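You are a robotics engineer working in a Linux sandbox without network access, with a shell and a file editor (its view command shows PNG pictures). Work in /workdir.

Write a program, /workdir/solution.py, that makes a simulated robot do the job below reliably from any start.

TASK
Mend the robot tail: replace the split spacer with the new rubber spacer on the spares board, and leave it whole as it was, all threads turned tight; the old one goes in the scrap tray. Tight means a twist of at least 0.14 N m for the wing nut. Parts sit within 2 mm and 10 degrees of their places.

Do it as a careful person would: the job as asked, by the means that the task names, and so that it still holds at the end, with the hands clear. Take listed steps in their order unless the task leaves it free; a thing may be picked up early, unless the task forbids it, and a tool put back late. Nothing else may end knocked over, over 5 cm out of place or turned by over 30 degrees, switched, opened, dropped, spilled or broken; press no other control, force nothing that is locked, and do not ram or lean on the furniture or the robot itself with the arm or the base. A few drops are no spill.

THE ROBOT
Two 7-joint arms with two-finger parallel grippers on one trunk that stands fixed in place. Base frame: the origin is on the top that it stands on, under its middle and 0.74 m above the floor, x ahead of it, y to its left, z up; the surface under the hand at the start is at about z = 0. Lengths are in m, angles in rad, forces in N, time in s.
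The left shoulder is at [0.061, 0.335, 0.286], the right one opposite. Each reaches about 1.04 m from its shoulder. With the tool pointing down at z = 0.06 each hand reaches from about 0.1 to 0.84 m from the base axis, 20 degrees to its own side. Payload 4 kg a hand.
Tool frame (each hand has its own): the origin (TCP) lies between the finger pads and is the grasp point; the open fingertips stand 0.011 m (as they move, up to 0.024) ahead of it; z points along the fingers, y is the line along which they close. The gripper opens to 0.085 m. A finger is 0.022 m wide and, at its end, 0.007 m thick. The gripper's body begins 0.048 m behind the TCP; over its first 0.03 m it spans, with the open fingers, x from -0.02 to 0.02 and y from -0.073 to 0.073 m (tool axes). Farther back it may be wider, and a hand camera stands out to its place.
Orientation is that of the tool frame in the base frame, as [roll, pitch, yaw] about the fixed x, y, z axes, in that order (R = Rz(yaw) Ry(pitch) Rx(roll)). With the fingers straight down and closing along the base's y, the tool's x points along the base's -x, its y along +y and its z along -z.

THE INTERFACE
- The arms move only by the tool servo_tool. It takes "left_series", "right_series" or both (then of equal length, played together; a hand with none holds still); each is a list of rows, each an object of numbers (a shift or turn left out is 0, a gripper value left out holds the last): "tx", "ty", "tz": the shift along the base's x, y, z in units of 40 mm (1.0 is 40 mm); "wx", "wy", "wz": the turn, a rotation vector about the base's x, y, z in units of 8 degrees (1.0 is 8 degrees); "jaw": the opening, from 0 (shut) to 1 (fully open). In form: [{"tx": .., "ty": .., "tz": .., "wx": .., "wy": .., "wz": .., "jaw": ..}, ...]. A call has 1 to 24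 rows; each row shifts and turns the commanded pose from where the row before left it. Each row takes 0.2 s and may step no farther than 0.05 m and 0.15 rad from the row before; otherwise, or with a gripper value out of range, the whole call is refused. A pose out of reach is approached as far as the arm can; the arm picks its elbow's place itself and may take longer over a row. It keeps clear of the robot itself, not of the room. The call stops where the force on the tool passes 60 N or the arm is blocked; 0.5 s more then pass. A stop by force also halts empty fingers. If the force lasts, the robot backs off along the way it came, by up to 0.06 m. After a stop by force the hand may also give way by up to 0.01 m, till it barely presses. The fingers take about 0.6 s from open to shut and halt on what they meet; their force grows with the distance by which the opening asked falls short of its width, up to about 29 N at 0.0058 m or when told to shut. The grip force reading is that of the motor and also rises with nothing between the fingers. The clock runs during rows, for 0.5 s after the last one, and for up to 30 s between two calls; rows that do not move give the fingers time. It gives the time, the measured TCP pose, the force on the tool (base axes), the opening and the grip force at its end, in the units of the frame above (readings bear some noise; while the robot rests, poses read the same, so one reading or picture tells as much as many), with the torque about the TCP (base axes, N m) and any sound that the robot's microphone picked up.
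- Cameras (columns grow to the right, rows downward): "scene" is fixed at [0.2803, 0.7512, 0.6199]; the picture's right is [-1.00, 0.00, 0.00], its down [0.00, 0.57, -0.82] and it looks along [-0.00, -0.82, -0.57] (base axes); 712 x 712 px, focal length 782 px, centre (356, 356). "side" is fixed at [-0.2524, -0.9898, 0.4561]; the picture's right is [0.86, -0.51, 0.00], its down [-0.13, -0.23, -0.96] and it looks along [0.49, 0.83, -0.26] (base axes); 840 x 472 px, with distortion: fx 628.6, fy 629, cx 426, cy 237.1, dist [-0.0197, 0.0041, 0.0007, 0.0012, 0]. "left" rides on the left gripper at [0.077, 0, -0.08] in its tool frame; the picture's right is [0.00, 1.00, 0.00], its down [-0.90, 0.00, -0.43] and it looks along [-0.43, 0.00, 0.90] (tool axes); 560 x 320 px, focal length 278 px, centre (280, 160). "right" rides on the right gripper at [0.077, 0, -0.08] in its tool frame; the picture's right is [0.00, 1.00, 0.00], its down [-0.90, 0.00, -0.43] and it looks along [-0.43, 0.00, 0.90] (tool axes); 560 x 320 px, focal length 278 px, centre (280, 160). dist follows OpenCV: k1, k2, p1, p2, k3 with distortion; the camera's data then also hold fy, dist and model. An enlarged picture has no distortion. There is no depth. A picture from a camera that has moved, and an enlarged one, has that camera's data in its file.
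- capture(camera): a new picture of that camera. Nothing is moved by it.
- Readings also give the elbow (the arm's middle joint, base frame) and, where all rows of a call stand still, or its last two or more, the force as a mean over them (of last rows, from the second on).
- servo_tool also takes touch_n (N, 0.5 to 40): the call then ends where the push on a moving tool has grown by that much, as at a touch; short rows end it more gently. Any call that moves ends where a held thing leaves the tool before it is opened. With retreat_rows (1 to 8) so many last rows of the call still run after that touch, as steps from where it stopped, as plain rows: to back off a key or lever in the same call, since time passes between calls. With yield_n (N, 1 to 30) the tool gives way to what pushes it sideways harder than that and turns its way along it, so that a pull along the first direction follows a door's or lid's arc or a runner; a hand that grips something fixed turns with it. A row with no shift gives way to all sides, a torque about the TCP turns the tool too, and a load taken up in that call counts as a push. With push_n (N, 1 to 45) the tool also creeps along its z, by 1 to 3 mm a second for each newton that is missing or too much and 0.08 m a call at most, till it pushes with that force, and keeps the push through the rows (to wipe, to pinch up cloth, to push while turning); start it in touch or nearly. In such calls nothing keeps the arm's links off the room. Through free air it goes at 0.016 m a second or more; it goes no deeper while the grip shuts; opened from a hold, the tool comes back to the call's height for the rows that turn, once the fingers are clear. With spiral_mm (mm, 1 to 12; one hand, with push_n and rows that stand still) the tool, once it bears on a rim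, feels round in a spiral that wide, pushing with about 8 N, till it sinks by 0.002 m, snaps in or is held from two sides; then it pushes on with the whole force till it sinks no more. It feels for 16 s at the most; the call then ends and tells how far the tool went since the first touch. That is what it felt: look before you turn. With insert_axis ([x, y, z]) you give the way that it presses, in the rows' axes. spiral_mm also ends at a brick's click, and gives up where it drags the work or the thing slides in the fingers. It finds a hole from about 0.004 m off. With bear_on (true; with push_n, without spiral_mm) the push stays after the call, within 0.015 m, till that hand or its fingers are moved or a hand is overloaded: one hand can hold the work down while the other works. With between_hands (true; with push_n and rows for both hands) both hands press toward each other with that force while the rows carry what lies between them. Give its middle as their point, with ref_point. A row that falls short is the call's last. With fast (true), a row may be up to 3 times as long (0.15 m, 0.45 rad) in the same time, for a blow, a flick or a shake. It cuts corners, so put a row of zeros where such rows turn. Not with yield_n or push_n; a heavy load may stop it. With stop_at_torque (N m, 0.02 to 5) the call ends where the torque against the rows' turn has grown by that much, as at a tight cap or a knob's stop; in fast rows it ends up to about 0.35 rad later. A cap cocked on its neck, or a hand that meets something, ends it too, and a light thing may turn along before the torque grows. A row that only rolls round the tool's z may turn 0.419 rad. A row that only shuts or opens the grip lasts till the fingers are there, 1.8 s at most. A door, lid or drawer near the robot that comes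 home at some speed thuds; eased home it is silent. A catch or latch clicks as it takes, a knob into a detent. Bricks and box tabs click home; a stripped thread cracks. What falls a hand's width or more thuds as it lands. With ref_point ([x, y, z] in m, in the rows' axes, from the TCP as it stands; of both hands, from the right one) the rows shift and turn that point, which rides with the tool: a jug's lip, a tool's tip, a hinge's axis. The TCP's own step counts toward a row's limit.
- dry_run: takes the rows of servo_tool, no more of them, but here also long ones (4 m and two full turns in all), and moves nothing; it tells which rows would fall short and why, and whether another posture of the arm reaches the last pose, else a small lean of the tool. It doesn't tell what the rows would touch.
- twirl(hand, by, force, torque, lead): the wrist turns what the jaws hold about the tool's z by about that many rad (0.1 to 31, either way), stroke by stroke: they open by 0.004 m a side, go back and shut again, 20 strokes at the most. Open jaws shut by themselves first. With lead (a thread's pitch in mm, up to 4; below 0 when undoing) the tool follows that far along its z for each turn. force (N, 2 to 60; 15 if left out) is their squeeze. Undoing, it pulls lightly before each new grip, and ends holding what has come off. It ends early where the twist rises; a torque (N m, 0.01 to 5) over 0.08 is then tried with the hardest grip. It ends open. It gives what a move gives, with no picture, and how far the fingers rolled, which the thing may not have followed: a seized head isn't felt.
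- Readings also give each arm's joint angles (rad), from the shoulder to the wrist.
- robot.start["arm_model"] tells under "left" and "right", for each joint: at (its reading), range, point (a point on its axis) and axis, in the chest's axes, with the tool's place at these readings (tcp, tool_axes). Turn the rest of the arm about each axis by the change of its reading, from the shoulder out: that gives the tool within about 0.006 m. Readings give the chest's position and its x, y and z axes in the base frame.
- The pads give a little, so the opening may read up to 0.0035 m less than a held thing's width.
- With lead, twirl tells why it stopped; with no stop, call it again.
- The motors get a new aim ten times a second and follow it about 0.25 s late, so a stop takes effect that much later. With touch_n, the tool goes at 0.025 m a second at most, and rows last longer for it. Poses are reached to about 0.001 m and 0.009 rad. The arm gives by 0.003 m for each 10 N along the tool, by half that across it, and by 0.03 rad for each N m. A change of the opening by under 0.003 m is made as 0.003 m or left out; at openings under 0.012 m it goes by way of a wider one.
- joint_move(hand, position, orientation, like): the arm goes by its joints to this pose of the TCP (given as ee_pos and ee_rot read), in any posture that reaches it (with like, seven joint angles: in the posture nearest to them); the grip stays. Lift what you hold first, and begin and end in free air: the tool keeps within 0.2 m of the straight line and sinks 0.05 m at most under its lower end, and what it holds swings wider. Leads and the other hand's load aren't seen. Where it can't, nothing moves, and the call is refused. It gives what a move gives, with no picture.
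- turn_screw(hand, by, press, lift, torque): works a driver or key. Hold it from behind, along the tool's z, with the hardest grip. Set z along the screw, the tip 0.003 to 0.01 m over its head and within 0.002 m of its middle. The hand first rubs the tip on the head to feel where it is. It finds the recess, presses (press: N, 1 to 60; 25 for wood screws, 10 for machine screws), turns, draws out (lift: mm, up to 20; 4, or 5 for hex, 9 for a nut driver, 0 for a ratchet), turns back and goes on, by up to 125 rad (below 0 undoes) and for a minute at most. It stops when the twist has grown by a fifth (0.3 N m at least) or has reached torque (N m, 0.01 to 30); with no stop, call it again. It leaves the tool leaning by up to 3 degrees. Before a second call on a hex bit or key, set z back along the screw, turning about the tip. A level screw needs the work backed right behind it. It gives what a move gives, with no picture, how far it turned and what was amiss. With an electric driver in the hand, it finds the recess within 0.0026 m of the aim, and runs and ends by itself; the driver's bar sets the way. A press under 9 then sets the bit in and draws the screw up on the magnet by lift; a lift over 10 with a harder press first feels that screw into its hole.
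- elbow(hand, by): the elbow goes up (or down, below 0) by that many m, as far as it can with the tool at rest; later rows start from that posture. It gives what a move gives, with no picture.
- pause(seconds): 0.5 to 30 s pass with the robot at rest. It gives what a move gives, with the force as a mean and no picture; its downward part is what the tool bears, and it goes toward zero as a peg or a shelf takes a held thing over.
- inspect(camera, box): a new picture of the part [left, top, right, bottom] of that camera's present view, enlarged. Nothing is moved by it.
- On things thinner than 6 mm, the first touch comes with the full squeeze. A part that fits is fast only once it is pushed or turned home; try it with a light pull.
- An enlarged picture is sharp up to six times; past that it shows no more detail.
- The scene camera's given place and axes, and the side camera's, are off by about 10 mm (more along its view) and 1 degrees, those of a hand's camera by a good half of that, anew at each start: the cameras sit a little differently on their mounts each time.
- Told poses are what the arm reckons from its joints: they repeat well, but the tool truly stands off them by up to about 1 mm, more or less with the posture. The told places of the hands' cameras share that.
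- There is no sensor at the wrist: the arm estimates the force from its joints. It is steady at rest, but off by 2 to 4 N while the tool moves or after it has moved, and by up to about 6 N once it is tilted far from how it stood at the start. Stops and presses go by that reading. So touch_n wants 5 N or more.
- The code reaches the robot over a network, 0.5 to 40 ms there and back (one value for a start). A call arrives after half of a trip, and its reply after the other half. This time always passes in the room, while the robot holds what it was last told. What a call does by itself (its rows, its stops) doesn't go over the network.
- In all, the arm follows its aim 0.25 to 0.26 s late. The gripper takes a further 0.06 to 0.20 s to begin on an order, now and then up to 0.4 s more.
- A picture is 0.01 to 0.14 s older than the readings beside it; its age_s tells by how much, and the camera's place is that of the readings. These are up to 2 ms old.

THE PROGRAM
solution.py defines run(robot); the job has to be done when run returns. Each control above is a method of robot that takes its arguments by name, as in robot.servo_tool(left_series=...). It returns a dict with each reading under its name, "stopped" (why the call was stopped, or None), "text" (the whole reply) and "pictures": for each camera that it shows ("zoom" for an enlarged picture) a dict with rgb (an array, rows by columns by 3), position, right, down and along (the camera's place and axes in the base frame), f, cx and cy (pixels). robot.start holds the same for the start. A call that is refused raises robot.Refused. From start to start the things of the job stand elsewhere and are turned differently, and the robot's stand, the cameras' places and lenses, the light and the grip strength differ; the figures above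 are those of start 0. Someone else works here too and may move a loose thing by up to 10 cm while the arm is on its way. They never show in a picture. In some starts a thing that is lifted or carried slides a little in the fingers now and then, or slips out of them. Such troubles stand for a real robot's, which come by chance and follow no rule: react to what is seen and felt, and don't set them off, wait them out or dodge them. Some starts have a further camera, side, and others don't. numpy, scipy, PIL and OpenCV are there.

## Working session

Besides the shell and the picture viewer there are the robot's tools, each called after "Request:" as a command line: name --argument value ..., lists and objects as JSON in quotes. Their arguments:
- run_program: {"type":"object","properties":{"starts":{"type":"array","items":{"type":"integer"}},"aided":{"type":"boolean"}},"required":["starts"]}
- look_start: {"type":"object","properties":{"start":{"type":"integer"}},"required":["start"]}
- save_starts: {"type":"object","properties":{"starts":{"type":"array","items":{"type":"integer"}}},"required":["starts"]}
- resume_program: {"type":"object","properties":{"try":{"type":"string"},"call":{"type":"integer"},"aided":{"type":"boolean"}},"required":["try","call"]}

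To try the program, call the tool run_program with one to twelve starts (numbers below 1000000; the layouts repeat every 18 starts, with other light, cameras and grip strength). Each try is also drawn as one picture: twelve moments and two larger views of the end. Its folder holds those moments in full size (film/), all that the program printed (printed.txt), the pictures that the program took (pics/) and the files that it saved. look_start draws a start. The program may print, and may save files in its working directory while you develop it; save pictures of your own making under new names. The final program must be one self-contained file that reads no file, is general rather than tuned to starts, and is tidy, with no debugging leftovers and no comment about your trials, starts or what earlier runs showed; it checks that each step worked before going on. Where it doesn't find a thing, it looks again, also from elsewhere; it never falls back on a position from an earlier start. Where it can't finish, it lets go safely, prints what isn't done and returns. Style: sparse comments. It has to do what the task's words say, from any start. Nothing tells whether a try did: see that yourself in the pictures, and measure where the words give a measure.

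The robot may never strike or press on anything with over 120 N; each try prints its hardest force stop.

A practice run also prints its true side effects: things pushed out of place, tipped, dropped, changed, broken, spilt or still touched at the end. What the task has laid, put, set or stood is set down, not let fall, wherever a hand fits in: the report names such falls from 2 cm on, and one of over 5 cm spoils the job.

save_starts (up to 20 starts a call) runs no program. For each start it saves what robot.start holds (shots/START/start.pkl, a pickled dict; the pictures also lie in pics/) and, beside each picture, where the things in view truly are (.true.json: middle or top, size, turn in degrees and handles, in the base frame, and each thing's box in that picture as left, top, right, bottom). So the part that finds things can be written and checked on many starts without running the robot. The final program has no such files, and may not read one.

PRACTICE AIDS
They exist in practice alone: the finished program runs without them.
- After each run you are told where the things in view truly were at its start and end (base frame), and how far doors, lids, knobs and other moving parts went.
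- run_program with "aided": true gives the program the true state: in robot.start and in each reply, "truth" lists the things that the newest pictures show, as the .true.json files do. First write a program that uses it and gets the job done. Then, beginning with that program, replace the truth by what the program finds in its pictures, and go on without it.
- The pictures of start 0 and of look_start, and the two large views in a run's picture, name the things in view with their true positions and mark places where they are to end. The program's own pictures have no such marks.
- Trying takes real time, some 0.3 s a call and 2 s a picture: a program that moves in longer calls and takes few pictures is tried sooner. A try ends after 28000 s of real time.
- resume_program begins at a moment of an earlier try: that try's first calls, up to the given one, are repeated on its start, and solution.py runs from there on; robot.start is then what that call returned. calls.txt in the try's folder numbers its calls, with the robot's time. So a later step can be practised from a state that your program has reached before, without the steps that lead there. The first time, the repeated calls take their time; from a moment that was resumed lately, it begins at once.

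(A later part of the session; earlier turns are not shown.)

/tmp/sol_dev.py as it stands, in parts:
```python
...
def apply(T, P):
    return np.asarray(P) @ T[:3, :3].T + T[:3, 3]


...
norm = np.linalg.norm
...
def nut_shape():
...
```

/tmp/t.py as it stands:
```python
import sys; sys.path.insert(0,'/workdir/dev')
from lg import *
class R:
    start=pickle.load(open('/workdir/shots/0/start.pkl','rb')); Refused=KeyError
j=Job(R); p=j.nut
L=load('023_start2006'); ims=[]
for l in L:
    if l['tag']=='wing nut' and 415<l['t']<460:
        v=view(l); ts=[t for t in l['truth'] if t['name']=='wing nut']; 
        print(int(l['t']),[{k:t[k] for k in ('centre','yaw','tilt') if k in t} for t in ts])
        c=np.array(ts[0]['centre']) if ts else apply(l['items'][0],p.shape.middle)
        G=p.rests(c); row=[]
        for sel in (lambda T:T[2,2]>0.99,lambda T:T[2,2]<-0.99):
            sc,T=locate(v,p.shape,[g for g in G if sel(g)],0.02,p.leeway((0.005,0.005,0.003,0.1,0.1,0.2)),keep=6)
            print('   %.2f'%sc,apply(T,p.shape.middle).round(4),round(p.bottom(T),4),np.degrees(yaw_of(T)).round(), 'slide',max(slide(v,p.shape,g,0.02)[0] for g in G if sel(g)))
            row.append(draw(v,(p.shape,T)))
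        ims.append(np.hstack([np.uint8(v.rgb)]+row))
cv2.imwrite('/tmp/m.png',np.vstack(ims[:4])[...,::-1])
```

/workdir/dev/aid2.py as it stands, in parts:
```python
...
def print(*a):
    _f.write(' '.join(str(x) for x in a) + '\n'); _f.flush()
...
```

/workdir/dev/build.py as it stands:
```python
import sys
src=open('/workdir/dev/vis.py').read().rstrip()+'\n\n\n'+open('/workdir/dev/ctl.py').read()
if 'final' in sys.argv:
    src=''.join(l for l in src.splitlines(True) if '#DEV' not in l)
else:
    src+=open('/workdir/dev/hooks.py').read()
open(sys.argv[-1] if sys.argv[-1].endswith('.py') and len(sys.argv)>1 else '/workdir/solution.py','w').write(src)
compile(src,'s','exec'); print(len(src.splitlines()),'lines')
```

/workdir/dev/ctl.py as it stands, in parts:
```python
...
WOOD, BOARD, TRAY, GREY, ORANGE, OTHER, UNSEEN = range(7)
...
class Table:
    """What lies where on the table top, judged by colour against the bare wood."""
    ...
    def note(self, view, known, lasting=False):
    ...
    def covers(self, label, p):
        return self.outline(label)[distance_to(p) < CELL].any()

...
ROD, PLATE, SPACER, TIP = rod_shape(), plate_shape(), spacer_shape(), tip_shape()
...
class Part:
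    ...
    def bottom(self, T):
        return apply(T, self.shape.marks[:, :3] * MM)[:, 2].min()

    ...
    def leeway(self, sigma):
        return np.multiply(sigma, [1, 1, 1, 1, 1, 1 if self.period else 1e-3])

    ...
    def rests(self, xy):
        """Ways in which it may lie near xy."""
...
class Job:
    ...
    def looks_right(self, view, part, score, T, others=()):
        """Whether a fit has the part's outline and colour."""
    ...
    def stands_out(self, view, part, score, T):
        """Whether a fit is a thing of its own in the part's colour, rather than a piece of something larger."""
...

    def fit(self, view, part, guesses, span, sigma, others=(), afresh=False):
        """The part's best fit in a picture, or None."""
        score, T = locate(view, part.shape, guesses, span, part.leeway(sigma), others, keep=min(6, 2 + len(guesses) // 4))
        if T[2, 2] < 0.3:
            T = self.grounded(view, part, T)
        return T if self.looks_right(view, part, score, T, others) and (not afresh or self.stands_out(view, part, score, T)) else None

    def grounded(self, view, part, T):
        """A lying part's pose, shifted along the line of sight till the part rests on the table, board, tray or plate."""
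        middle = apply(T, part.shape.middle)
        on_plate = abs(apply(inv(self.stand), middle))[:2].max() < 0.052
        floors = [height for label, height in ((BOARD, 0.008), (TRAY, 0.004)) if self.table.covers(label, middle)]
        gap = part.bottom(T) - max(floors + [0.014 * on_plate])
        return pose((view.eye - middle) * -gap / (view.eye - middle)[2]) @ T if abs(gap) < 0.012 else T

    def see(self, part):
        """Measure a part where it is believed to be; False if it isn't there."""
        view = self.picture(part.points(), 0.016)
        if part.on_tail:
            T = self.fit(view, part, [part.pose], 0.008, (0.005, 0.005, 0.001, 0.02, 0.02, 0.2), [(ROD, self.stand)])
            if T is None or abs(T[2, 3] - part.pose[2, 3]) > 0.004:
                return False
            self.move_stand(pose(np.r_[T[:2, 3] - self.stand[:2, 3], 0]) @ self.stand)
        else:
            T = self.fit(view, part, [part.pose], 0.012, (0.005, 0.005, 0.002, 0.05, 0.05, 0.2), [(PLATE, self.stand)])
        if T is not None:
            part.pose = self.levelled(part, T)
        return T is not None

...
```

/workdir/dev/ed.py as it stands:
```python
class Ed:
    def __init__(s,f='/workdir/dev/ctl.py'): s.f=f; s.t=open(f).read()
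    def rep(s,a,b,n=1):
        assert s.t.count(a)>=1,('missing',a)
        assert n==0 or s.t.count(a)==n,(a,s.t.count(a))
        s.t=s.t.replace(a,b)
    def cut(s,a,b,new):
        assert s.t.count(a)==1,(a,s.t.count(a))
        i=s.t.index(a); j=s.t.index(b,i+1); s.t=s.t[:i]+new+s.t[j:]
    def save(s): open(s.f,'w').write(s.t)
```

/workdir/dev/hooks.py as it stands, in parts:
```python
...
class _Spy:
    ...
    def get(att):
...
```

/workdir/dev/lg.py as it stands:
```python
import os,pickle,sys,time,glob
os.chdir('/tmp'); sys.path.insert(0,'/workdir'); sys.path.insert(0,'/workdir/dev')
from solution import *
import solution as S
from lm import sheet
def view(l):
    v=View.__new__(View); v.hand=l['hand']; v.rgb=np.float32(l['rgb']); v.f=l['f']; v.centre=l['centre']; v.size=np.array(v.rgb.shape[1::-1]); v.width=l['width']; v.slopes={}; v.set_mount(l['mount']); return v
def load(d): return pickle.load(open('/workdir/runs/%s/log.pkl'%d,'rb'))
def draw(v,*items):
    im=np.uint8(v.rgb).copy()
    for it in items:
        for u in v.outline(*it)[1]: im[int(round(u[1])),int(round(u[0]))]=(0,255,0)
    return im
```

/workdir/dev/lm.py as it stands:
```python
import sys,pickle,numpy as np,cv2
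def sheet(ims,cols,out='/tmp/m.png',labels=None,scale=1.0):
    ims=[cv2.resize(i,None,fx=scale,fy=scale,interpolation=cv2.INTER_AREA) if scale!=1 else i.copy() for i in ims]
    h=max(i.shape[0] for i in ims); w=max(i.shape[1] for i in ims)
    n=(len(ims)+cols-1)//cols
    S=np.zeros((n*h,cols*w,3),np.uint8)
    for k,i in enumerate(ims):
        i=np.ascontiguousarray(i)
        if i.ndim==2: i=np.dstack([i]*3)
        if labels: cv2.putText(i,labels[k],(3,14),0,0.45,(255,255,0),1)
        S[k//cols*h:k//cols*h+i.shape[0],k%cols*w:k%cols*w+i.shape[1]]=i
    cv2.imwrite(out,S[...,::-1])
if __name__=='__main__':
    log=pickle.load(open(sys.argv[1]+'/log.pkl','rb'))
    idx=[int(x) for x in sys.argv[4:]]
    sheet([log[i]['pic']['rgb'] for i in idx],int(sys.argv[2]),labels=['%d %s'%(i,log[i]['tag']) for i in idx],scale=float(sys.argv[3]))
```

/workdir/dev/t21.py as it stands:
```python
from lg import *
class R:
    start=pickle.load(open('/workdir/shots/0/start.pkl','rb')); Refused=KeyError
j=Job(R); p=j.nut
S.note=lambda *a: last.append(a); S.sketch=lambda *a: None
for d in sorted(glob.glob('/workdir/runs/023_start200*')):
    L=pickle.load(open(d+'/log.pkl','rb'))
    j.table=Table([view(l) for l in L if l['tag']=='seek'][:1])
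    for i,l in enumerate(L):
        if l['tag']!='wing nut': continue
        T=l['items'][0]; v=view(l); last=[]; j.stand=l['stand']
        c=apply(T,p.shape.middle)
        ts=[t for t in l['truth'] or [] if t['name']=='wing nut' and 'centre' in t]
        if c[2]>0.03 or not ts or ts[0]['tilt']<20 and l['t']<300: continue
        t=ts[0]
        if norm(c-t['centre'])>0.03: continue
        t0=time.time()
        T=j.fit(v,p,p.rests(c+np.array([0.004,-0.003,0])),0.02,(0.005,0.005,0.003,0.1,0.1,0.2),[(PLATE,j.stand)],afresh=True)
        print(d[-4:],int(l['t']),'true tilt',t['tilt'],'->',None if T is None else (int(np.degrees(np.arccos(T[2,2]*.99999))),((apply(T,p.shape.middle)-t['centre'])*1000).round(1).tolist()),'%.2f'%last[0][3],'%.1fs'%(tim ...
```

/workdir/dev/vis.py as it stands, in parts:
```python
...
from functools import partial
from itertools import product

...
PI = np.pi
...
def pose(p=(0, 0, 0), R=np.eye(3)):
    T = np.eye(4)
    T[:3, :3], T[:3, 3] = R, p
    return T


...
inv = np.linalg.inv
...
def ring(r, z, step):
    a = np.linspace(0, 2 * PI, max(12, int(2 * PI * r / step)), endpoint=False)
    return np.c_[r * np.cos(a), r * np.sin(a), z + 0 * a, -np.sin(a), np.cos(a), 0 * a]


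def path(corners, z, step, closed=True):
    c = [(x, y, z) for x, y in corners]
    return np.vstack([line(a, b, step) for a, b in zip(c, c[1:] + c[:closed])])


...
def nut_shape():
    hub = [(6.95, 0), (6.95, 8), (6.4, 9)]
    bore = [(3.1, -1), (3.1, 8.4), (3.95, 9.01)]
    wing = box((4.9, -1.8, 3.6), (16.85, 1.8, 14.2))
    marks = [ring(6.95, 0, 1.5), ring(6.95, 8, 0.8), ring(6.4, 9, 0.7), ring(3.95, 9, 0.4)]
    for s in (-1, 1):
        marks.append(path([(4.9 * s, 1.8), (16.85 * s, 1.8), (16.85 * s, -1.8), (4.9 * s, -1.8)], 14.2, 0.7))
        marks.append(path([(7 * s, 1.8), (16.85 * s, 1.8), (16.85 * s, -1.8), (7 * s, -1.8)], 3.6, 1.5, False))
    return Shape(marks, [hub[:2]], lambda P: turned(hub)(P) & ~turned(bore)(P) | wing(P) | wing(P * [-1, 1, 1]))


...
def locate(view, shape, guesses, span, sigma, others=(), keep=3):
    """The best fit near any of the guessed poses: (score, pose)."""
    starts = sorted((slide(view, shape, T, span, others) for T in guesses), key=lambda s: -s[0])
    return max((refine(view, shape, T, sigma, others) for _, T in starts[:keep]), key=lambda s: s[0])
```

View /tmp/m.png

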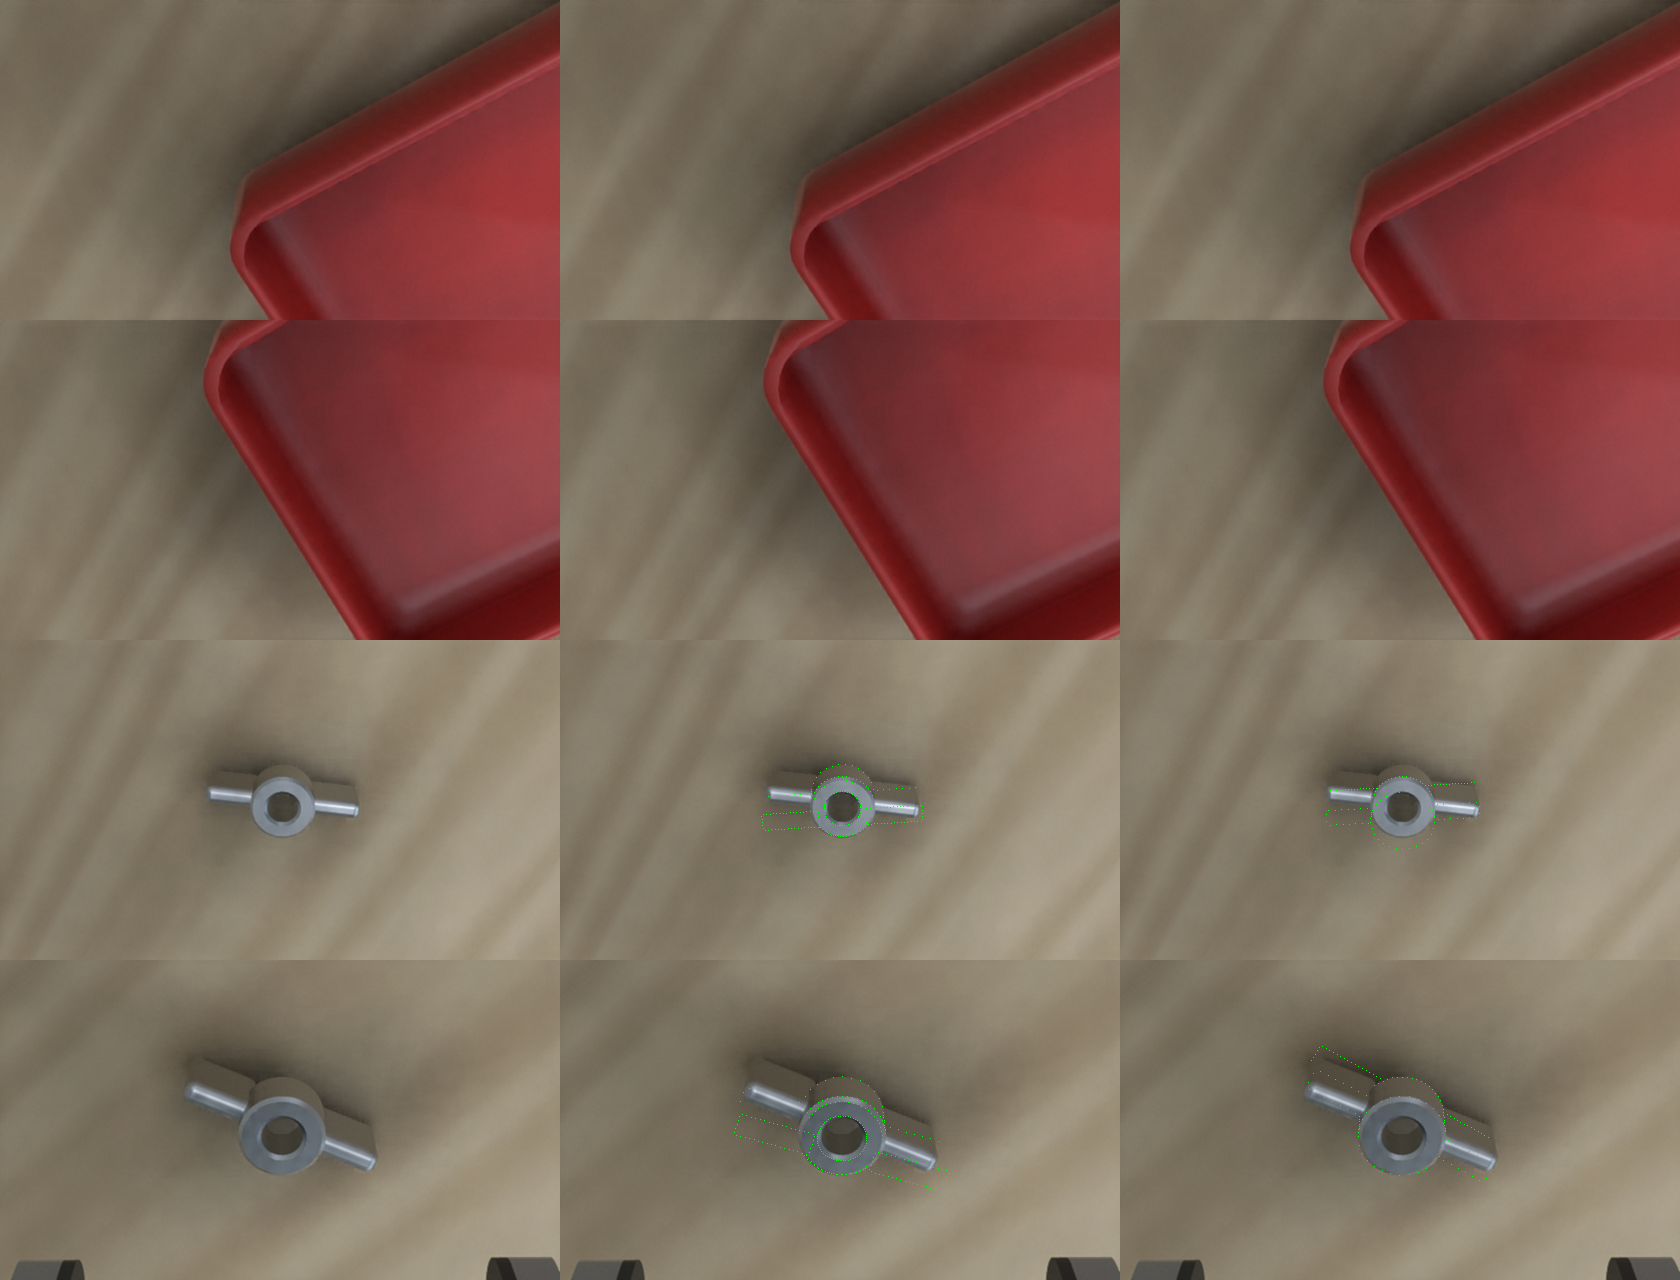

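```bash
cd /workdir && cat > /tmp/e3.py <<'EOF'
import sys; sys.path.insert(0,'/workdir/dev')
from ed import Ed
e=Ed('/workdir/dev/vis.py')
e.rep("    marks = [ring(6.95, 0, 1.5), ring(6.95, 8, 0.8), ring(6.4, 9, 0.7), ring(3.95, 9, 0.4)]\n","    marks = [ring(6.95, 0, 1.5), ring(6.95, 8, 0.8), ring(6.4, 9, 0.7), ring(3.95, 9, 0.4), ring(6.4, 0, 0.7), ring(3.7, 0, 0.4)]\n")
e.save()
EOF
python3 /tmp/e3.py && python3 dev/build.py && python3 /tmp/t.py | tail -12 && timeout 500 python3 dev/t21.py
```

```text
1669 lines
421 [{'centre': [0.366, -0.062, 0.008], 'yaw': -157.0, 'tilt': 180}]
   0.48 [ 0.3658 -0.062   0.0131] 0.0059 33.0 slide 0.6723232184772036
   0.45 [ 0.3654 -0.0616  0.005 ] -0.0023 27.0 slide 0.717640165494191
427 [{'centre': [0.366, -0.062, 0.008], 'yaw': -157.0, 'tilt': 180}]
   0.45 [ 0.3661 -0.0618  0.0138] 0.0066 29.0 slide 0.6082250296362643
   0.40 [ 0.3651 -0.0611  0.0043] -0.0034 -153.0 slide 0.7276710986181829
449 []
   0.42 [ 0.3653 -0.0618  0.0138] 0.0066 165.0 slide 0.7457425668768612
   0.37 [ 0.3643 -0.0613  0.0052] -0.0022 -18.0 slide 0.741318484665612
456 []
   0.47 [ 0.3655 -0.0611  0.0122] 0.005 166.0 slide 0.6135309997176772
   0.39 [ 0.3656 -0.0606  0.0048] -0.0023 -18.0 slide 0.6985309172344213
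2005 328 true tilt 26 -> (175, [1.2, 0.7, -3.6]) 0.44 1.9s
2005 365 true tilt 0 -> (3, [0.7, -0.2, 1.6]) 0.51 2.0s
2005 380 true tilt 0 -> (1, [-1.0, -0.4, -2.6]) 0.49 1.9s
2005 412 true tilt 0 -> (0, [-0.1, -0.6, -2.1]) 0.49 1.8s
2005 426 true tilt 0 -> (1, [0.0, -0.3, -2.3]) 0.50 2.0s
2005 457 true tilt 0 -> (1, [-0.3, -0.5, -2.4]) 0.50 1.9s
2005 486 true tilt 0 -> (0, [0.3, -0.3, -0.9]) 0.50 1.9s
2005 520 true tilt 0 -> (3, [-0.2, 0.1, -1.2]) 0.52 1.9s
2005 526 true tilt 0 -> (3, [-0.9, 0.0, -2.5]) 0.49 2.2s
2005 565 true tilt 0 -> (2, [-0.3, 0.1, -1.9]) 0.54 2.2s
2005 573 true tilt 0 -> (0, [-0.1, -0.3, -1.0]) 0.65 2.2s
2005 595 true tilt 0 -> (1, [-0.1, -0.1, -0.9]) 0.56 2.3s
2005 602 true tilt 0 -> (0, [-0.0, 0.4, -0.2]) 0.56 2.1s
2006 421 true tilt 180 -> (178, [-0.2, -0.3, -0.7]) 0.44 2.1s
2006 427 true tilt 180 -> (178, [-0.0, 0.0, -0.5]) 0.38 2.1s
2006 484 true tilt 90 -> (88, [-0.0, -0.6, 0.1]) 0.35 2.2s
2006 490 true tilt 90 -> (90, [0.0, -0.7, -0.0]) 0.42 2.1s
2006 515 true tilt 90 -> (90, [-0.3, -0.6, -0.0]) 0.49 2.2s
2006 526 true tilt 90 -> (90, [0.2, -0.6, -0.0]) 0.65 2.0s
2006 550 true tilt 90 -> (88, [0.6, -2.0, 1.2]) 0.40 2.0s
2006 561 true tilt 90 -> (91, [-0.4, -1.0, -0.0]) 0.51 2.1s
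2006 566 true tilt 90 -> (91, [-0.4, -1.1, -0.0]) 0.53 2.0s
2006 587 true tilt 90 -> (85, [0.2, 0.3, 0.5]) 0.47 2.1s
2006 598 true tilt 90 -> (89, [0.3, -0.0, -0.0]) 0.63 2.2s
2006 623 true tilt 90 -> (87, [0.6, -0.8, 0.3]) 0.40 2.3s
2006 634 true tilt 90 -> (89, [0.3, 0.3, 0.0]) 0.43 2.2s
2006 663 true tilt 0 -> (2, [4.2, -2.2, 2.6]) 0.58 2.1s
2006 666 true tilt 0 -> (0, [-0.5, 0.2, -1.5]) 0.47 2.1s
2006 672 true tilt 0 -> (1, [-0.6, -0.1, -1.2]) 0.48 2.1s
2006 677 true tilt 0 -> (4, [1.1, -1.7, 3.7]) 0.45 2.1s
2006 701 true tilt 0 -> (0, [-0.6, 0.2, -0.3]) 0.59 2.1s
2006 703 true tilt 0 -> (0, [-0.6, 0.1, -0.3]) 0.61 2.3s
2007 331 true tilt 0 -> (3, [0.2, 1.6, -2.7]) 0.48 2.3s
2007 369 true tilt 0 -> (0, [0.3, 1.7, -1.1]) 0.59 2.4s
2007 377 true tilt 0 -> (1, [-0.2, 1.3, -0.7]) 0.62 2.4s
2007 401 true tilt 0 -> (1, [0.4, 0.5, -0.1]) 0.65 2.4s
2007 403 true tilt 0 -> (1, [-0.0, 0.8, -0.8]) 0.65 2.4s
2007 436 true tilt 90 -> (91, [-0.7, 1.0, 1.6]) 0.40 2.4s
2007 443 true tilt 90 -> (89, [-0.5, 1.5, 0.0]) 0.59 2.4s
2007 470 true tilt 90 -> (89, [0.0, 0.2, 0.3]) 0.55 2.4s
2007 480 true tilt 90 -> (89, [0.0, 0.5, 0.1]) 0.62 2.3s
2007 505 true tilt 90 -> None 0.42 2.3s
2007 547 true tilt 90 -> (89, [0.1, 0.8, 0.0]) 0.33 2.5s
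```

```bash
cd /workdir && cat > dev/t22.py <<'EOF'
from lg import *
class R:
    start=pickle.load(open('/workdir/shots/0/start.pkl','rb')); Refused=KeyError
j=Job(R); p=j.nut
S.note=lambda *a: last.append(a); S.sketch=lambda *a: None
def mk(extra,zb=3.6,hub0=0):
    s=nut_shape()
    marks = [ring(6.95, hub0, 1.5), ring(6.95, 8, 0.8), ring(6.4, 9, 0.7), ring(3.95, 9, 0.4)]+extra
    for k in (-1, 1):
        marks.append(path([(4.9 * k, 1.8), (16.85 * k, 1.8), (16.85 * k, -1.8), (4.9 * k, -1.8)], 14.2, 0.7))
        marks.append(path([(7 * k, 1.8), (16.85 * k, 1.8), (16.85 * k, -1.8), (7 * k, -1.8)], zb, 1.5, False))
    s.marks=np.vstack(marks); return s
V=[mk([]),mk([ring(3.7,0,0.5)]),mk([ring(3.95,0,0.5)]),mk([ring(3.3,0,0.5)]),mk([ring(3.7,0,0.5),ring(6.95,0,1.3)])]
V=V[int(sys.argv[1])::2]
for d in sorted(glob.glob('/workdir/runs/02[23]_start200*')):
    L=pickle.load(open(d+'/log.pkl','rb'))
    j.table=Table([view(l) for l in L if l['tag']=='seek'][:1])
    for i,l in enumerate(L):
        if l['tag']!='wing nut': continue
        T=l['items'][0]; v=view(l); j.stand=l['stand']
        c=apply(T,p.shape.middle)
        ts=[t for t in l['truth'] or [] if t['name']=='wing nut' and 'centre' in t]
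        if c[2]>0.03 or not ts or ts[0]['tilt']<20: continue
        t=ts[0]
        if norm(c-t['centre'])>0.03 or int(l['t']) in (561,566,598,623,634,480): continue
        s='%s %d tilt %d:'%(d[-4:],l['t'],t['tilt'])
        for sh in V:
            p.shape=sh; last=[]
            T=j.fit(v,p,p.rests(c+np.array([0.004,-0.003,0])),0.02,(0.005,0.005,0.003,0.1,0.1,0.2),[(PLATE,j.stand)],afresh=True)
            s+=' | %s %.2f'%('None %s'%np.round(last[-1][1:],2) if T is None and len(last)>1 else 'None' if T is None else '%3d e%.1f'%(int(np.degrees(np.arccos(T[2,2]*.99999))),1000*norm(apply(T,p.shape.middle)-t['centre'])),last[0][3])
        print(s,flush=True)
EOF
(timeout 500 python3 dev/t22.py 0 > /tmp/a.txt &  timeout 500 python3 dev/t22.py 1 > /tmp/b.txt; wait); paste /tmp/a.txt <(cut -d: -f2 /tmp/b.txt)
```

```text
2001 410 tilt 127: | None [0.78 0.52 0.65] 0.42 | 128 e1.2 0.45 | None [0.7  0.1  0.58] 0.44	 | None [0.78 0.52 0.66] 0.42 | 127 e2.4 0.49
2001 449 tilt 127: | None 0.25 | 126 e1.2 0.42 | 125 e1.3 0.36	 | 125 e1.3 0.35 | 127 e1.0 0.45
2001 457 tilt 127: | 127 e0.9 0.47 | 127 e0.9 0.47 | 127 e2.1 0.51	 | 127 e0.9 0.47 | 127 e0.9 0.47
2001 459 tilt 127: | 127 e1.9 0.48 | 127 e1.9 0.48 | 127 e0.8 0.47	 | 127 e1.9 0.48 | 127 e1.9 0.48
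2001 483 tilt 127: | None 0.29 | 120 e0.9 0.39 | 121 e0.8 0.33	 | 120 e0.8 0.40 | 125 e0.6 0.40
2001 491 tilt 127: | 128 e0.6 0.39 | 126 e0.7 0.36 | 128 e0.8 0.35	 | 126 e0.7 0.38 | 126 e0.7 0.40
2001 525 tilt 127: | 129 e1.7 0.41 | 121 e2.3 0.39 | 127 e2.2 0.36	 | 123 e2.3 0.40 | 128 e1.8 0.48
2001 533 tilt 127: | 129 e1.3 0.46 | 129 e1.3 0.46 | 129 e1.3 0.46	 | 129 e1.3 0.46 | 129 e1.3 0.46
2001 551 tilt 127: | 128 e1.2 0.46 | 128 e1.3 0.43 | 128 e1.1 0.41	 | 129 e1.4 0.43 | 128 e1.3 0.44
2001 557 tilt 127: | 133 e1.0 0.54 | 134 e1.1 0.52 | 132 e0.9 0.46	 | 134 e1.1 0.51 | 134 e1.0 0.50
2001 589 tilt 127: | 130 e0.6 0.45 | 129 e0.2 0.45 | 131 e0.6 0.45	 | 131 e0.6 0.48 | 130 e0.7 0.48
2001 597 tilt 127: | 127 e0.9 0.48 | 131 e1.2 0.52 | 127 e1.2 0.51	 | 131 e1.2 0.53 | 131 e1.2 0.53
2001 614 tilt 127: | 128 e0.5 0.44 | 126 e1.6 0.41 | 127 e0.5 0.40	 | 127 e1.1 0.43 | 127 e0.7 0.45
2001 619 tilt 127: | 131 e0.9 0.57 | 131 e0.9 0.58 | 131 e0.7 0.60	 | 131 e0.9 0.60 | 131 e0.9 0.59
2001 644 tilt 90: |  91 e0.3 0.32 |  91 e0.3 0.32 |  81 e9.5 0.35	 |  81 e9.4 0.33 |  91 e0.3 0.32
2001 652 tilt 90: |  90 e0.8 0.44 |  90 e0.8 0.44 |  91 e0.7 0.45	 |  90 e0.8 0.44 |  90 e0.8 0.44
2001 688 tilt 90: |  90 e3.0 0.41 |  92 e1.3 0.48 |  92 e1.2 0.49	 |  92 e1.3 0.48 |  92 e1.3 0.48
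2001 696 tilt 90: |  90 e0.5 0.46 |  90 e0.5 0.46 |  91 e0.5 0.45	 |  90 e0.5 0.46 |  90 e0.5 0.46
2001 723 tilt 90: |  91 e0.5 0.49 |  91 e0.5 0.49 |  91 e0.4 0.48	 |  91 e0.5 0.49 |  91 e0.5 0.49
2001 730 tilt 90: |  95 e1.0 0.45 |  95 e1.0 0.45 |  95 e1.0 0.45	 |  95 e1.0 0.45 |  95 e1.0 0.45
2001 735 tilt 90: |  91 e0.6 0.49 |  91 e0.7 0.50 |  91 e0.5 0.45	 |  91 e0.7 0.50 |  91 e0.7 0.50
2001 762 tilt 90: |  90 e0.7 0.44 |  90 e0.7 0.44 |  90 e0.6 0.46	 |  90 e0.7 0.44 |  90 e0.7 0.44
2001 797 tilt 90: |  90 e3.4 0.44 |  91 e1.3 0.51 |  91 e1.6 0.49	 |  91 e1.3 0.51 |  91 e1.3 0.52
2001 805 tilt 90: |  93 e1.4 0.43 |  93 e1.4 0.43 |  89 e0.8 0.44	 |  93 e1.4 0.43 |  93 e1.4 0.43
2001 832 tilt 90: |  91 e0.7 0.43 |  91 e0.7 0.43 |  91 e0.6 0.42	 |  91 e0.7 0.43 |  91 e0.7 0.43
2001 835 tilt 90: |  90 e0.6 0.50 |  90 e0.6 0.50 |  90 e0.5 0.47	 |  90 e0.6 0.50 |  90 e0.6 0.50
2001 837 tilt 90: |  90 e0.7 0.49 |  90 e0.7 0.49 |  90 e0.7 0.46	 |  90 e0.7 0.49 |  90 e0.7 0.49
2001 880 tilt 90: |  91 e0.3 0.47 |  91 e0.3 0.47 |  91 e0.4 0.46	 |  91 e0.3 0.47 |  91 e0.3 0.47
2001 883 tilt 90: |  91 e0.6 0.47 |  91 e0.6 0.47 |  91 e0.6 0.44	 |  91 e0.6 0.47 |  91 e0.6 0.47
2001 885 tilt 90: |  91 e0.6 0.47 |  91 e0.6 0.47 |  91 e0.6 0.45	 |  91 e0.6 0.47 |  91 e0.6 0.47
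2001 911 tilt 127: | 128 e0.7 0.47 | 127 e1.8 0.31 | 127 e0.7 0.36	 | 127 e1.5 0.30 | 126 e0.7 0.39
2001 918 tilt 127: | 127 e1.2 0.42 | None 0.29 | 127 e2.2 0.33	 | 126 e1.5 0.30 | 122 e1.3 0.37
2001 924 tilt 127: | 129 e0.6 0.47 | 129 e0.6 0.47 | 129 e0.8 0.47	 | 129 e0.6 0.47 | 129 e0.6 0.47
2001 926 tilt 127: | 129 e0.6 0.46 | 129 e0.6 0.46 | 129 e0.6 0.47	 | 129 e0.6 0.46 | 129 e0.6 0.46
2001 950 tilt 90: |  91 e0.7 0.34 |  91 e0.7 0.34 |  91 e0.7 0.36	 |  91 e0.7 0.34 |  91 e0.7 0.34
2001 958 tilt 90: |  95 e1.6 0.51 |  95 e1.6 0.51 |  95 e1.6 0.52	 |  95 e1.6 0.51 |  95 e1.6 0.51
2001 993 tilt 90: |  89 e3.5 0.53 |  89 e3.5 0.53 |  91 e3.6 0.51	 |  89 e3.5 0.53 |  92 e0.9 0.46
2001 1010 tilt 90: |  90 e3.8 0.44 |  90 e3.8 0.44 |  90 e3.8 0.41	 |  90 e3.8 0.44 |  90 e3.8 0.44
2001 1041 tilt 90: |  87 e1.1 0.50 |  91 e2.1 0.53 |  89 e0.7 0.46	 |  91 e2.1 0.53 |  87 e1.1 0.50
2001 1049 tilt 90: |  89 e1.1 0.54 |  89 e1.1 0.54 |  89 e1.1 0.53	 |  89 e1.1 0.54 |  89 e1.1 0.54
2001 1080 tilt 127: | None 0.21 | None 0.30 | 127 e0.4 0.37	 | 126 e0.4 0.37 | 128 e0.6 0.51
2001 1115 tilt 127: | 129 e0.8 0.50 | 128 e0.8 0.38 | 130 e1.1 0.43	 | 128 e0.7 0.40 | 128 e0.7 0.53
2001 1122 tilt 127: | 128 e0.2 0.51 | 126 e0.3 0.52 | 127 e0.3 0.52	 | 127 e0.3 0.48 | 128 e0.2 0.52
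2001 1160 tilt 127: | 178 e3.7 0.42 | 126 e0.5 0.49 | 128 e0.3 0.55	 | 128 e0.3 0.52 | 128 e0.3 0.54
2001 1166 tilt 127: | 128 e0.5 0.49 | 127 e0.7 0.48 | 128 e0.5 0.47	 | 128 e0.6 0.49 | 128 e0.5 0.54
2001 1193 tilt 90: |  91 e0.2 0.64 |  90 e0.1 0.55 |  91 e0.3 0.57	 |  91 e0.2 0.55 |  91 e0.2 0.62
2001 1201 tilt 90: |  86 e1.0 0.41 |  84 e0.9 0.46 |  84 e0.9 0.47	 |  84 e0.9 0.49 |  86 e0.8 0.50
2001 1207 tilt 90: |  92 e0.3 0.46 |  88 e0.3 0.42 |  88 e0.3 0.39	 |  88 e0.3 0.40 |  91 e0.3 0.48
2003 356 tilt 127: | 125 e0.8 0.49 | 124 e0.8 0.48 | 126 e0.8 0.53	 | 126 e0.7 0.49 | 126 e0.9 0.48
2003 365 tilt 127: | None 0.30 | 121 e0.8 0.36 | 122 e0.8 0.35	 | 122 e0.8 0.36 | 126 e0.8 0.41
2003 408 tilt 127: | 127 e0.9 0.43 | 128 e0.9 0.44 | 127 e0.9 0.37	 | 129 e0.9 0.44 | 124 e0.5 0.39
2003 413 tilt 127: | 127 e3.9 0.45 | 126 e0.5 0.33 | 126 e0.4 0.34	 | 126 e0.5 0.33 | 126 e0.5 0.33
2003 439 tilt 127: | 123 e0.5 0.35 | 126 e0.4 0.34 | 125 e1.3 0.35	 | 127 e0.6 0.33 | 126 e0.4 0.39
2003 446 tilt 127: | 123 e0.5 0.38 | 123 e0.7 0.35 | 123 e0.6 0.38	 | 122 e0.5 0.38 | 123 e0.4 0.39
2003 451 tilt 127: | 128 e2.7 0.46 | 129 e0.9 0.35 | 130 e0.7 0.36	 | 129 e0.9 0.35 | 129 e0.9 0.35
2003 459 tilt 127: | 125 e0.8 0.37 | 124 e0.8 0.36 | 123 e0.6 0.38	 | 124 e0.8 0.37 | 125 e1.1 0.39
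2003 515 tilt 127: | 129 e0.7 0.51 | 127 e0.5 0.47 | 129 e0.7 0.43	 | 130 e0.8 0.45 | 129 e0.6 0.52
2003 523 tilt 127: | 126 e1.0 0.41 | 127 e1.0 0.41 | 126 e1.0 0.39	 | 127 e1.0 0.42 | 127 e1.0 0.41
2003 548 tilt 127: | 128 e1.2 0.51 | 127 e1.0 0.49 | 128 e0.9 0.43	 | 129 e0.9 0.47 | 128 e0.9 0.54
2003 556 tilt 127: | 127 e0.6 0.37 | 130 e1.2 0.42 | 126 e0.6 0.38	 | 125 e0.6 0.41 | 126 e0.6 0.43
2003 589 tilt 127: | 129 e0.7 0.43 | 130 e0.5 0.38 | 128 e0.7 0.39	 | 129 e0.7 0.44 | 129 e0.8 0.49
2003 597 tilt 127: | 123 e1.2 0.47 | 123 e1.2 0.47 | 123 e1.2 0.47	 | 123 e1.2 0.47 | 123 e1.2 0.47
2003 614 tilt 127: | 125 e1.5 0.42 | 123 e1.0 0.35 | 125 e1.4 0.34	 | 123 e1.0 0.37 | 125 e1.0 0.39
2003 650 tilt 127: | 177 e2.4 0.33 | 127 e0.7 0.47 | 128 e1.0 0.39	 | 129 e0.5 0.44 | 129 e0.9 0.47
2003 657 tilt 127: | 127 e0.9 0.48 | 127 e0.9 0.48 | 128 e0.5 0.41	 | 127 e0.9 0.48 | 127 e0.9 0.48
2003 674 tilt 127: | 127 e1.2 0.43 | 128 e1.0 0.42 | 127 e1.4 0.40	 | 128 e1.2 0.42 | 126 e0.5 0.42
2003 680 tilt 127: | 130 e0.8 0.55 | 130 e0.7 0.59 | 130 e0.7 0.59	 | 130 e0.7 0.59 | 130 e0.7 0.59
2003 687 tilt 127: | 126 e0.5 0.42 | 128 e0.5 0.41 | 127 e0.7 0.37	 | 128 e0.6 0.42 | 128 e0.9 0.41
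2003 692 tilt 127: | 127 e0.9 0.46 | 127 e0.9 0.46 | 127 e0.8 0.47	 | 127 e0.9 0.46 | 127 e0.9 0.46
2003 725 tilt 127: | 129 e0.9 0.47 | 128 e0.6 0.52 | 130 e0.8 0.47	 | 129 e0.7 0.50 | 129 e0.6 0.49
2003 733 tilt 127: | 130 e0.8 0.57 | 130 e0.9 0.61 | 130 e0.9 0.59	 | 130 e0.9 0.60 | 130 e0.9 0.59
2003 750 tilt 127: | 127 e0.9 0.42 | 131 e1.1 0.42 | 127 e0.8 0.39	 | 131 e1.4 0.42 | 127 e1.0 0.43
2003 756 tilt 127: | 127 e0.5 0.45 | 127 e0.5 0.45 | 130 e2.5 0.45	 | 127 e0.5 0.45 | 127 e0.5 0.45
2003 779 tilt 127: | 130 e0.7 0.44 | 126 e0.9 0.46 | 126 e0.8 0.33	 | 129 e0.8 0.39 | 129 e0.6 0.45
	 | 125 e1.0 0.43 | 125 e1.1 0.44
	 | 129 e0.8 0.44 | 129 e0.9 0.45
	 | 130 e2.2 0.50 | 130 e2.2 0.50
	 |  89 e1.1 0.47 |  89 e1.1 0.47
	 |  90 e0.4 0.56 |  90 e0.4 0.56
	 |  91 e1.0 0.52 |  91 e1.0 0.52
	 |  90 e1.2 0.47 |  90 e1.2 0.47
	 |  90 e1.1 0.49 |  90 e1.1 0.49
	 |  91 e0.3 0.47 |  91 e0.3 0.47
	 |  89 e0.9 0.49 |  89 e0.9 0.49
	 |  89 e0.9 0.46 |  89 e0.9 0.46
	 |  94 e1.1 0.52 |  94 e1.1 0.52
	 |  92 e0.5 0.52 |  92 e0.6 0.51
	 |  89 e0.6 0.49 |  89 e0.6 0.49
	 |  90 e0.7 0.52 |  90 e0.7 0.52
	 |  89 e0.6 0.58 |  89 e0.5 0.57
	 |  86 e0.9 0.46 |  94 e1.1 0.46
	 |  90 e1.3 0.49 |  90 e1.2 0.49
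	 |  91 e3.4 0.51 |  91 e3.4 0.51
	 |  89 e0.8 0.48 |  89 e0.8 0.48
	 |  91 e1.3 0.48 |  90 e1.3 0.49
	 |  93 e1.5 0.41 |  91 e0.6 0.44
	 |  93 e0.6 0.42 |  92 e0.3 0.43
	 |  87 e0.9 0.37 |  90 e0.7 0.45
	 |  91 e0.6 0.35 |  91 e0.7 0.41
	 |  91 e0.9 0.46 |  94 e0.9 0.45
	 |  88 e0.2 0.50 |  88 e0.2 0.50
	 |  91 e0.6 0.45 |  91 e0.6 0.45
	 |  89 e0.7 0.49 |  89 e0.7 0.49
	 |  91 e1.1 0.54 |  91 e1.1 0.54
	 |  94 e13.7 0.53 |  94 e13.7 0.53
	 |  89 e0.5 0.45 |  89 e0.5 0.45
	 |  91 e1.7 0.43 |  91 e1.7 0.43
	 |  89 e0.9 0.44 |  89 e0.9 0.44
	 |  89 e1.1 0.48 |  89 e1.1 0.48
	 |  91 e1.2 0.51 |  91 e1.2 0.51
```

```bash
cd /workdir && sed -i 's/, ring(6.4, 0, 0.7), ring(3.7, 0, 0.4)\]/, ring(3.3, 0, 0.5)]/' dev/vis.py && python3 dev/build.py && python3 /tmp/t.py | tail -12 && timeout 500 python3 dev/t21.py | grep -v "tilt 0 -> ([0-4],"
```

```text
1669 lines
421 [{'centre': [0.366, -0.062, 0.008], 'yaw': -157.0, 'tilt': 180}]
   0.48 [ 0.3658 -0.062   0.0131] 0.0059 33.0 slide 0.6723232184772036
   0.44 [ 0.3657 -0.0621  0.0067] -0.0005 -153.0 slide 0.6422314052711023
427 [{'centre': [0.366, -0.062, 0.008], 'yaw': -157.0, 'tilt': 180}]
   0.45 [ 0.3661 -0.0618  0.0138] 0.0066 29.0 slide 0.6082250296362643
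   0.49 [ 0.3661 -0.0619  0.008 ] 0.0007 -164.0 slide 0.6968271177232355
449 []
   0.42 [ 0.3653 -0.0618  0.0138] 0.0066 165.0 slide 0.7457425668768612
   0.49 [ 0.3649 -0.0618  0.007 ] -0.0007 163.0 slide 0.6908694120580604
456 []
   0.47 [ 0.3655 -0.0611  0.0122] 0.005 166.0 slide 0.6135309997176772
   0.48 [ 0.3654 -0.0614  0.0066] -0.0005 161.0 slide 0.6732856854569033
2005 328 true tilt 26 -> (4, [2.7, 2.4, 5.1]) 0.51 1.9s
2006 421 true tilt 180 -> (1, [-0.6, 0.6, 3.3]) 0.47 1.9s
2006 427 true tilt 180 -> (179, [-0.1, 0.3, -0.7]) 0.51 1.9s
2006 484 true tilt 90 -> (85, [0.2, -0.5, 0.4]) 0.51 2.0s
2006 490 true tilt 90 -> (92, [0.2, -0.7, -0.0]) 0.58 2.0s
2006 515 true tilt 90 -> (92, [-0.0, -0.3, -0.0]) 0.61 2.1s
2006 526 true tilt 90 -> (90, [0.2, -0.6, -0.0]) 0.65 2.1s
2006 550 true tilt 90 -> (88, [0.6, -2.0, 1.2]) 0.40 2.0s
2006 561 true tilt 90 -> (92, [-0.2, -0.8, -0.0]) 0.53 2.1s
2006 566 true tilt 90 -> (92, [-0.2, -0.8, -0.0]) 0.64 2.1s
2006 587 true tilt 90 -> (86, [0.3, 0.3, 0.3]) 0.48 2.0s
2006 598 true tilt 90 -> (89, [0.3, -0.0, -0.0]) 0.63 2.0s
2006 623 true tilt 90 -> (87, [0.6, -0.8, 0.3]) 0.40 2.0s
2006 634 true tilt 90 -> (89, [0.3, 0.3, 0.0]) 0.43 2.1s
2007 436 true tilt 90 -> (91, [-0.7, 1.0, 1.6]) 0.40 2.3s
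2007 443 true tilt 90 -> (89, [-0.5, 1.5, 0.0]) 0.59 2.3s
2007 470 true tilt 90 -> (89, [0.0, 0.2, 0.3]) 0.55 2.3s
2007 480 true tilt 90 -> (89, [0.0, 0.5, 0.1]) 0.62 2.4s
2007 505 true tilt 90 -> None 0.42 2.2s
2007 547 true tilt 90 -> (89, [0.1, 0.8, 0.0]) 0.33 2.3s
```

```bash
cd /workdir && cat > /tmp/e4.py <<'EOF'
import sys; sys.path.insert(0,'/workdir/dev')
from ed import Ed
e=Ed()
e.cut("    def fit(self, view, part, guesses","    def see(self, part):",'''    def fit(self, view, part, guesses, span, sigma, others=(), afresh=False):
        """The part's best fit in a picture, or None."""
        groups = [list(group) for _, group in groupby(guesses, lambda T: round(T[2, 2], 1))]
        fits = [locate(view, part.shape, group, span, part.leeway(sigma), others, keep=min(6, 2 + len(group) // 4)) for group in groups]
        score, T = max(fits, key=lambda fit: fit[0] - 20 * min(0.006, abs(part.bottom(fit[1]) - self.floors(part, fit[1])).min()))
        gap, sight = part.bottom(T) - self.floors(part, T).max(), view.eye - apply(T, part.shape.middle)
        if T[2, 2] < 0.3 and abs(gap) < 0.012:
            T = pose(sight * -gap / sight[2]) @ T
        return T if self.looks_right(view, part, score, T, others) and (not afresh or self.stands_out(view, part, score, T)) else None

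    def floors(self, part, T):
        """The heights of the table and of the board, tray or plate under a part."""
        middle = apply(T, part.shape.middle)
        on_plate = abs(apply(inv(self.stand), middle))[:2].max() < 0.052
        return np.array([0, 0.008 * self.table.covers(BOARD, middle), 0.004 * self.table.covers(TRAY, middle), 0.014 * on_plate])

''')
e.save()
e=Ed('/workdir/dev/vis.py'); e.rep("import product","import groupby, product"); e.save()
EOF
python3 /tmp/e4.py && python3 dev/build.py && cat > dev/t23.py <<'EOF'
from lg import *
class R:
    start=pickle.load(open('/workdir/shots/0/start.pkl','rb')); Refused=KeyError
j=Job(R); P={p.name:p for p in j.parts}
S.note=lambda *a: last.append(a); S.sketch=lambda *a: None
names = {'tip': 'tail tip', 'wing nut': 'wing nut', 'split spacer': 'split spacer'}
k=0; n=0
for d in sorted(glob.glob('/workdir/runs/02[23]_*')):
    L=pickle.load(open(d+'/log.pkl','rb'))
    V=[view(l) for l in L if l['tag']=='seek'][:1]; j.table=Table(V); j.table.note(V[0],[])
    for i,l in enumerate(L):
        if l['tag'] not in P: continue
        p=P[l['tag']]; T=l['items'][0]; v=view(l); j.stand=l['stand']
        off=p.shape.middle+(X*0.0065 if p.period==2*PI else 0)
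        c=apply(T,off); name=names.get(p.name,'tail segment' if p.period else 'rubber spacer')
        ts=[t for t in l['truth'] or [] if t['name']==name and 'centre' in t and norm(c-t['centre'])<0.03]
        if c[2]>0.035 or not ts or v.hand[2,3]<0.11: continue
        t=ts[0]; k+=1
        if k%2!=int(sys.argv[1]) or d[-4:] in('2001','2003') and k%8>1: continue
        last=[]; t0=time.time(); n+=1
        T=j.fit(v,p,p.rests(np.array(t['centre'])+np.array([0.004,-0.003,0])),0.02,(0.005,0.005,0.003,0.1,0.1,0.2),[(PLATE,j.stand)],afresh=True)
        tl=None if T is None else np.degrees(np.arccos(T[2,2]*.99999)); tt=min(t['tilt'],180-t['tilt']) if p.disc else t['tilt']
        if T is None or abs(tl-tt)>12 or norm(apply(T,off)-t['centre'])>0.004:
            print(d[-4:],int(l['t']),p.name,'true tilt',t['tilt'],'->',np.round(last[-1][1:],2) if T is None and len(last)>1 else None if T is None else (int(tl),((apply(T,off)-t['centre'])*1000).round(1).tolist()),'%.2f'%last[0][3],'%.1fs'%(time.time()-t0),flush=True)
print(n,'tested')
EOF
export OMP_NUM_THREADS=1; (timeout 560 python3 dev/t23.py 0 > /tmp/a.txt 2>&1 &  timeout 560 python3 dev/t23.py 1 > /tmp/b.txt 2>&1; wait); cat /tmp/a.txt /tmp/b.txt
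```

```text
1670 lines
2004 756 wing nut true tilt 90 -> (94, [3.8, 4.2, -12.2]) 0.56 2.6s
2007 547 wing nut true tilt 90 -> (90, [-3.6, 1.8, -0.1]) 0.43 2.3s
69 tested
2005 328 wing nut true tilt 26 -> (4, [2.5, 2.3, 4.6]) 0.53 2.6s
2007 331 wing nut true tilt 0 -> (5, [1.3, -0.1, 4.4]) 0.50 2.5s
2007 505 wing nut true tilt 90 -> None 0.29 2.5s
70 tested
```

```bash
cd /workdir && awk '$1>=735 && $1<=800' runs/022_start2004/out.txt | cut -c1-200; python3 - <<'EOF'
import sys; sys.path.insert(0,'/workdir/dev')
from lg import *
ims=[]
for d,t in (('022_start2004',756),('023_start2007',505),('023_start2007',547),('023_start2007',331)):
    for l in load(d):
        if l['tag']=='wing nut' and int(l['t'])==t: ims.append(np.uint8(l['rgb'])); print([ (u['centre'],u['tilt']) for u in l['truth'] if u['name']=='wing nut'], l['stand'][:2,3]); break
cv2.imwrite('/tmp/m.png',np.vstack([np.hstack(ims[:2]),np.hstack(ims[2:])])[...,::-1])
EOF
```

```text
  740 fit wing nut True 0.4079 0 [0.258,0.0117,-0.0019] [-27.2722,-50.1496] -28.75 err [3.6,4.4,-9.5] yaw -30.0 tilt 90
  740 MISHAP NoRoom('no clear pose is in reach') 
  753 candidates [[-0.0033,0.0458,0.01],[0.2518,0.001,0.01],[0.0414,0.0154,0.01],[0.0987,0.3271,0.01]]
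  757 fit wing nut True 0.4833 0 [0.2565,0.008,0.0029] [-28.4069,-49.7576] -29.7 err [2.0,0.8,-4.1] yaw -30.0 tilt 90
  773 fetched wing nut 0.0149
  789 candidates [[0.05,-0.2896,0.01],[0.2502,-0.001,0.01],[-0.1487,0.1425,0.01]]
  792 fit wing nut True 0.5264 0 [0.2569,0.0049,0.0127] [-28.9803,-49.4111] -30.7 err [2.3,-1.2,5.5] yaw -31.0 tilt 90
[([0.251, 0.001, 0.007], 90)] [ 0.28341038 -0.13141507]
[([0.461, 0.108, 0.007], 90)] [ 0.40254425 -0.00903129]
[([0.324, -0.109, 0.007], 90)] [ 0.40254425 -0.00903129]
[([0.33, 0.028, 0.008], 0)] [ 0.40254425 -0.00903129]
```

View /tmp/m.png

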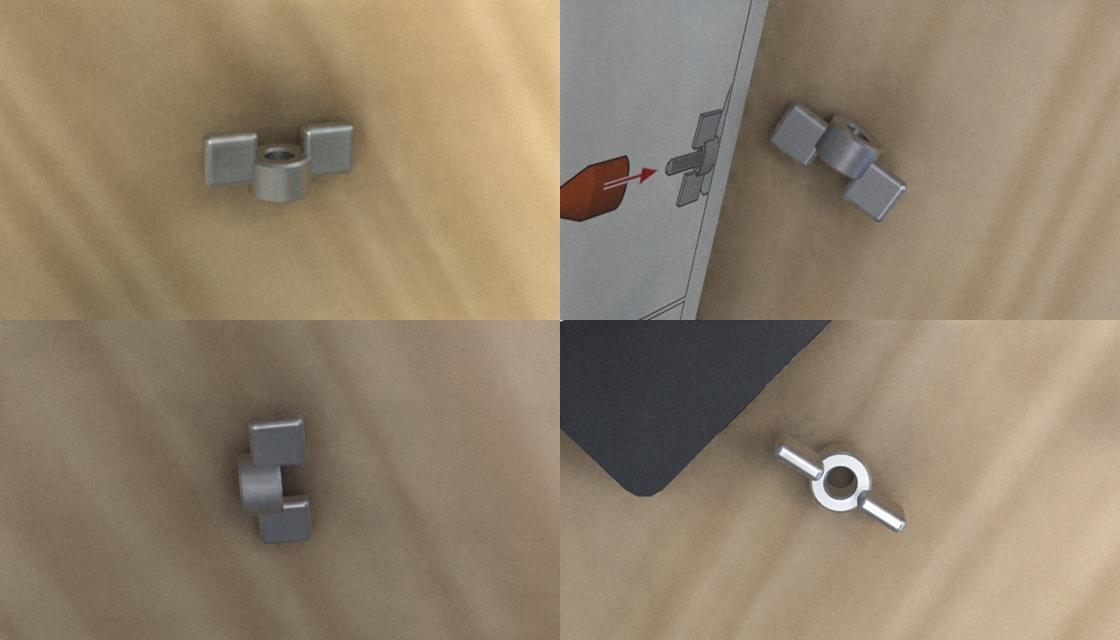

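```bash
cd /workdir && sed -i 's/if T\[2, 2\] < 0.3 and abs(gap) < 0.012:/if T[2, 2] < 0.3 and gap < 0.012:/' dev/ctl.py && grep -n "gap < 0.012" dev/ctl.py && python3 dev/build.py
```

```text
622:        if T[2, 2] < 0.3 and gap < 0.012:
1670 lines
```

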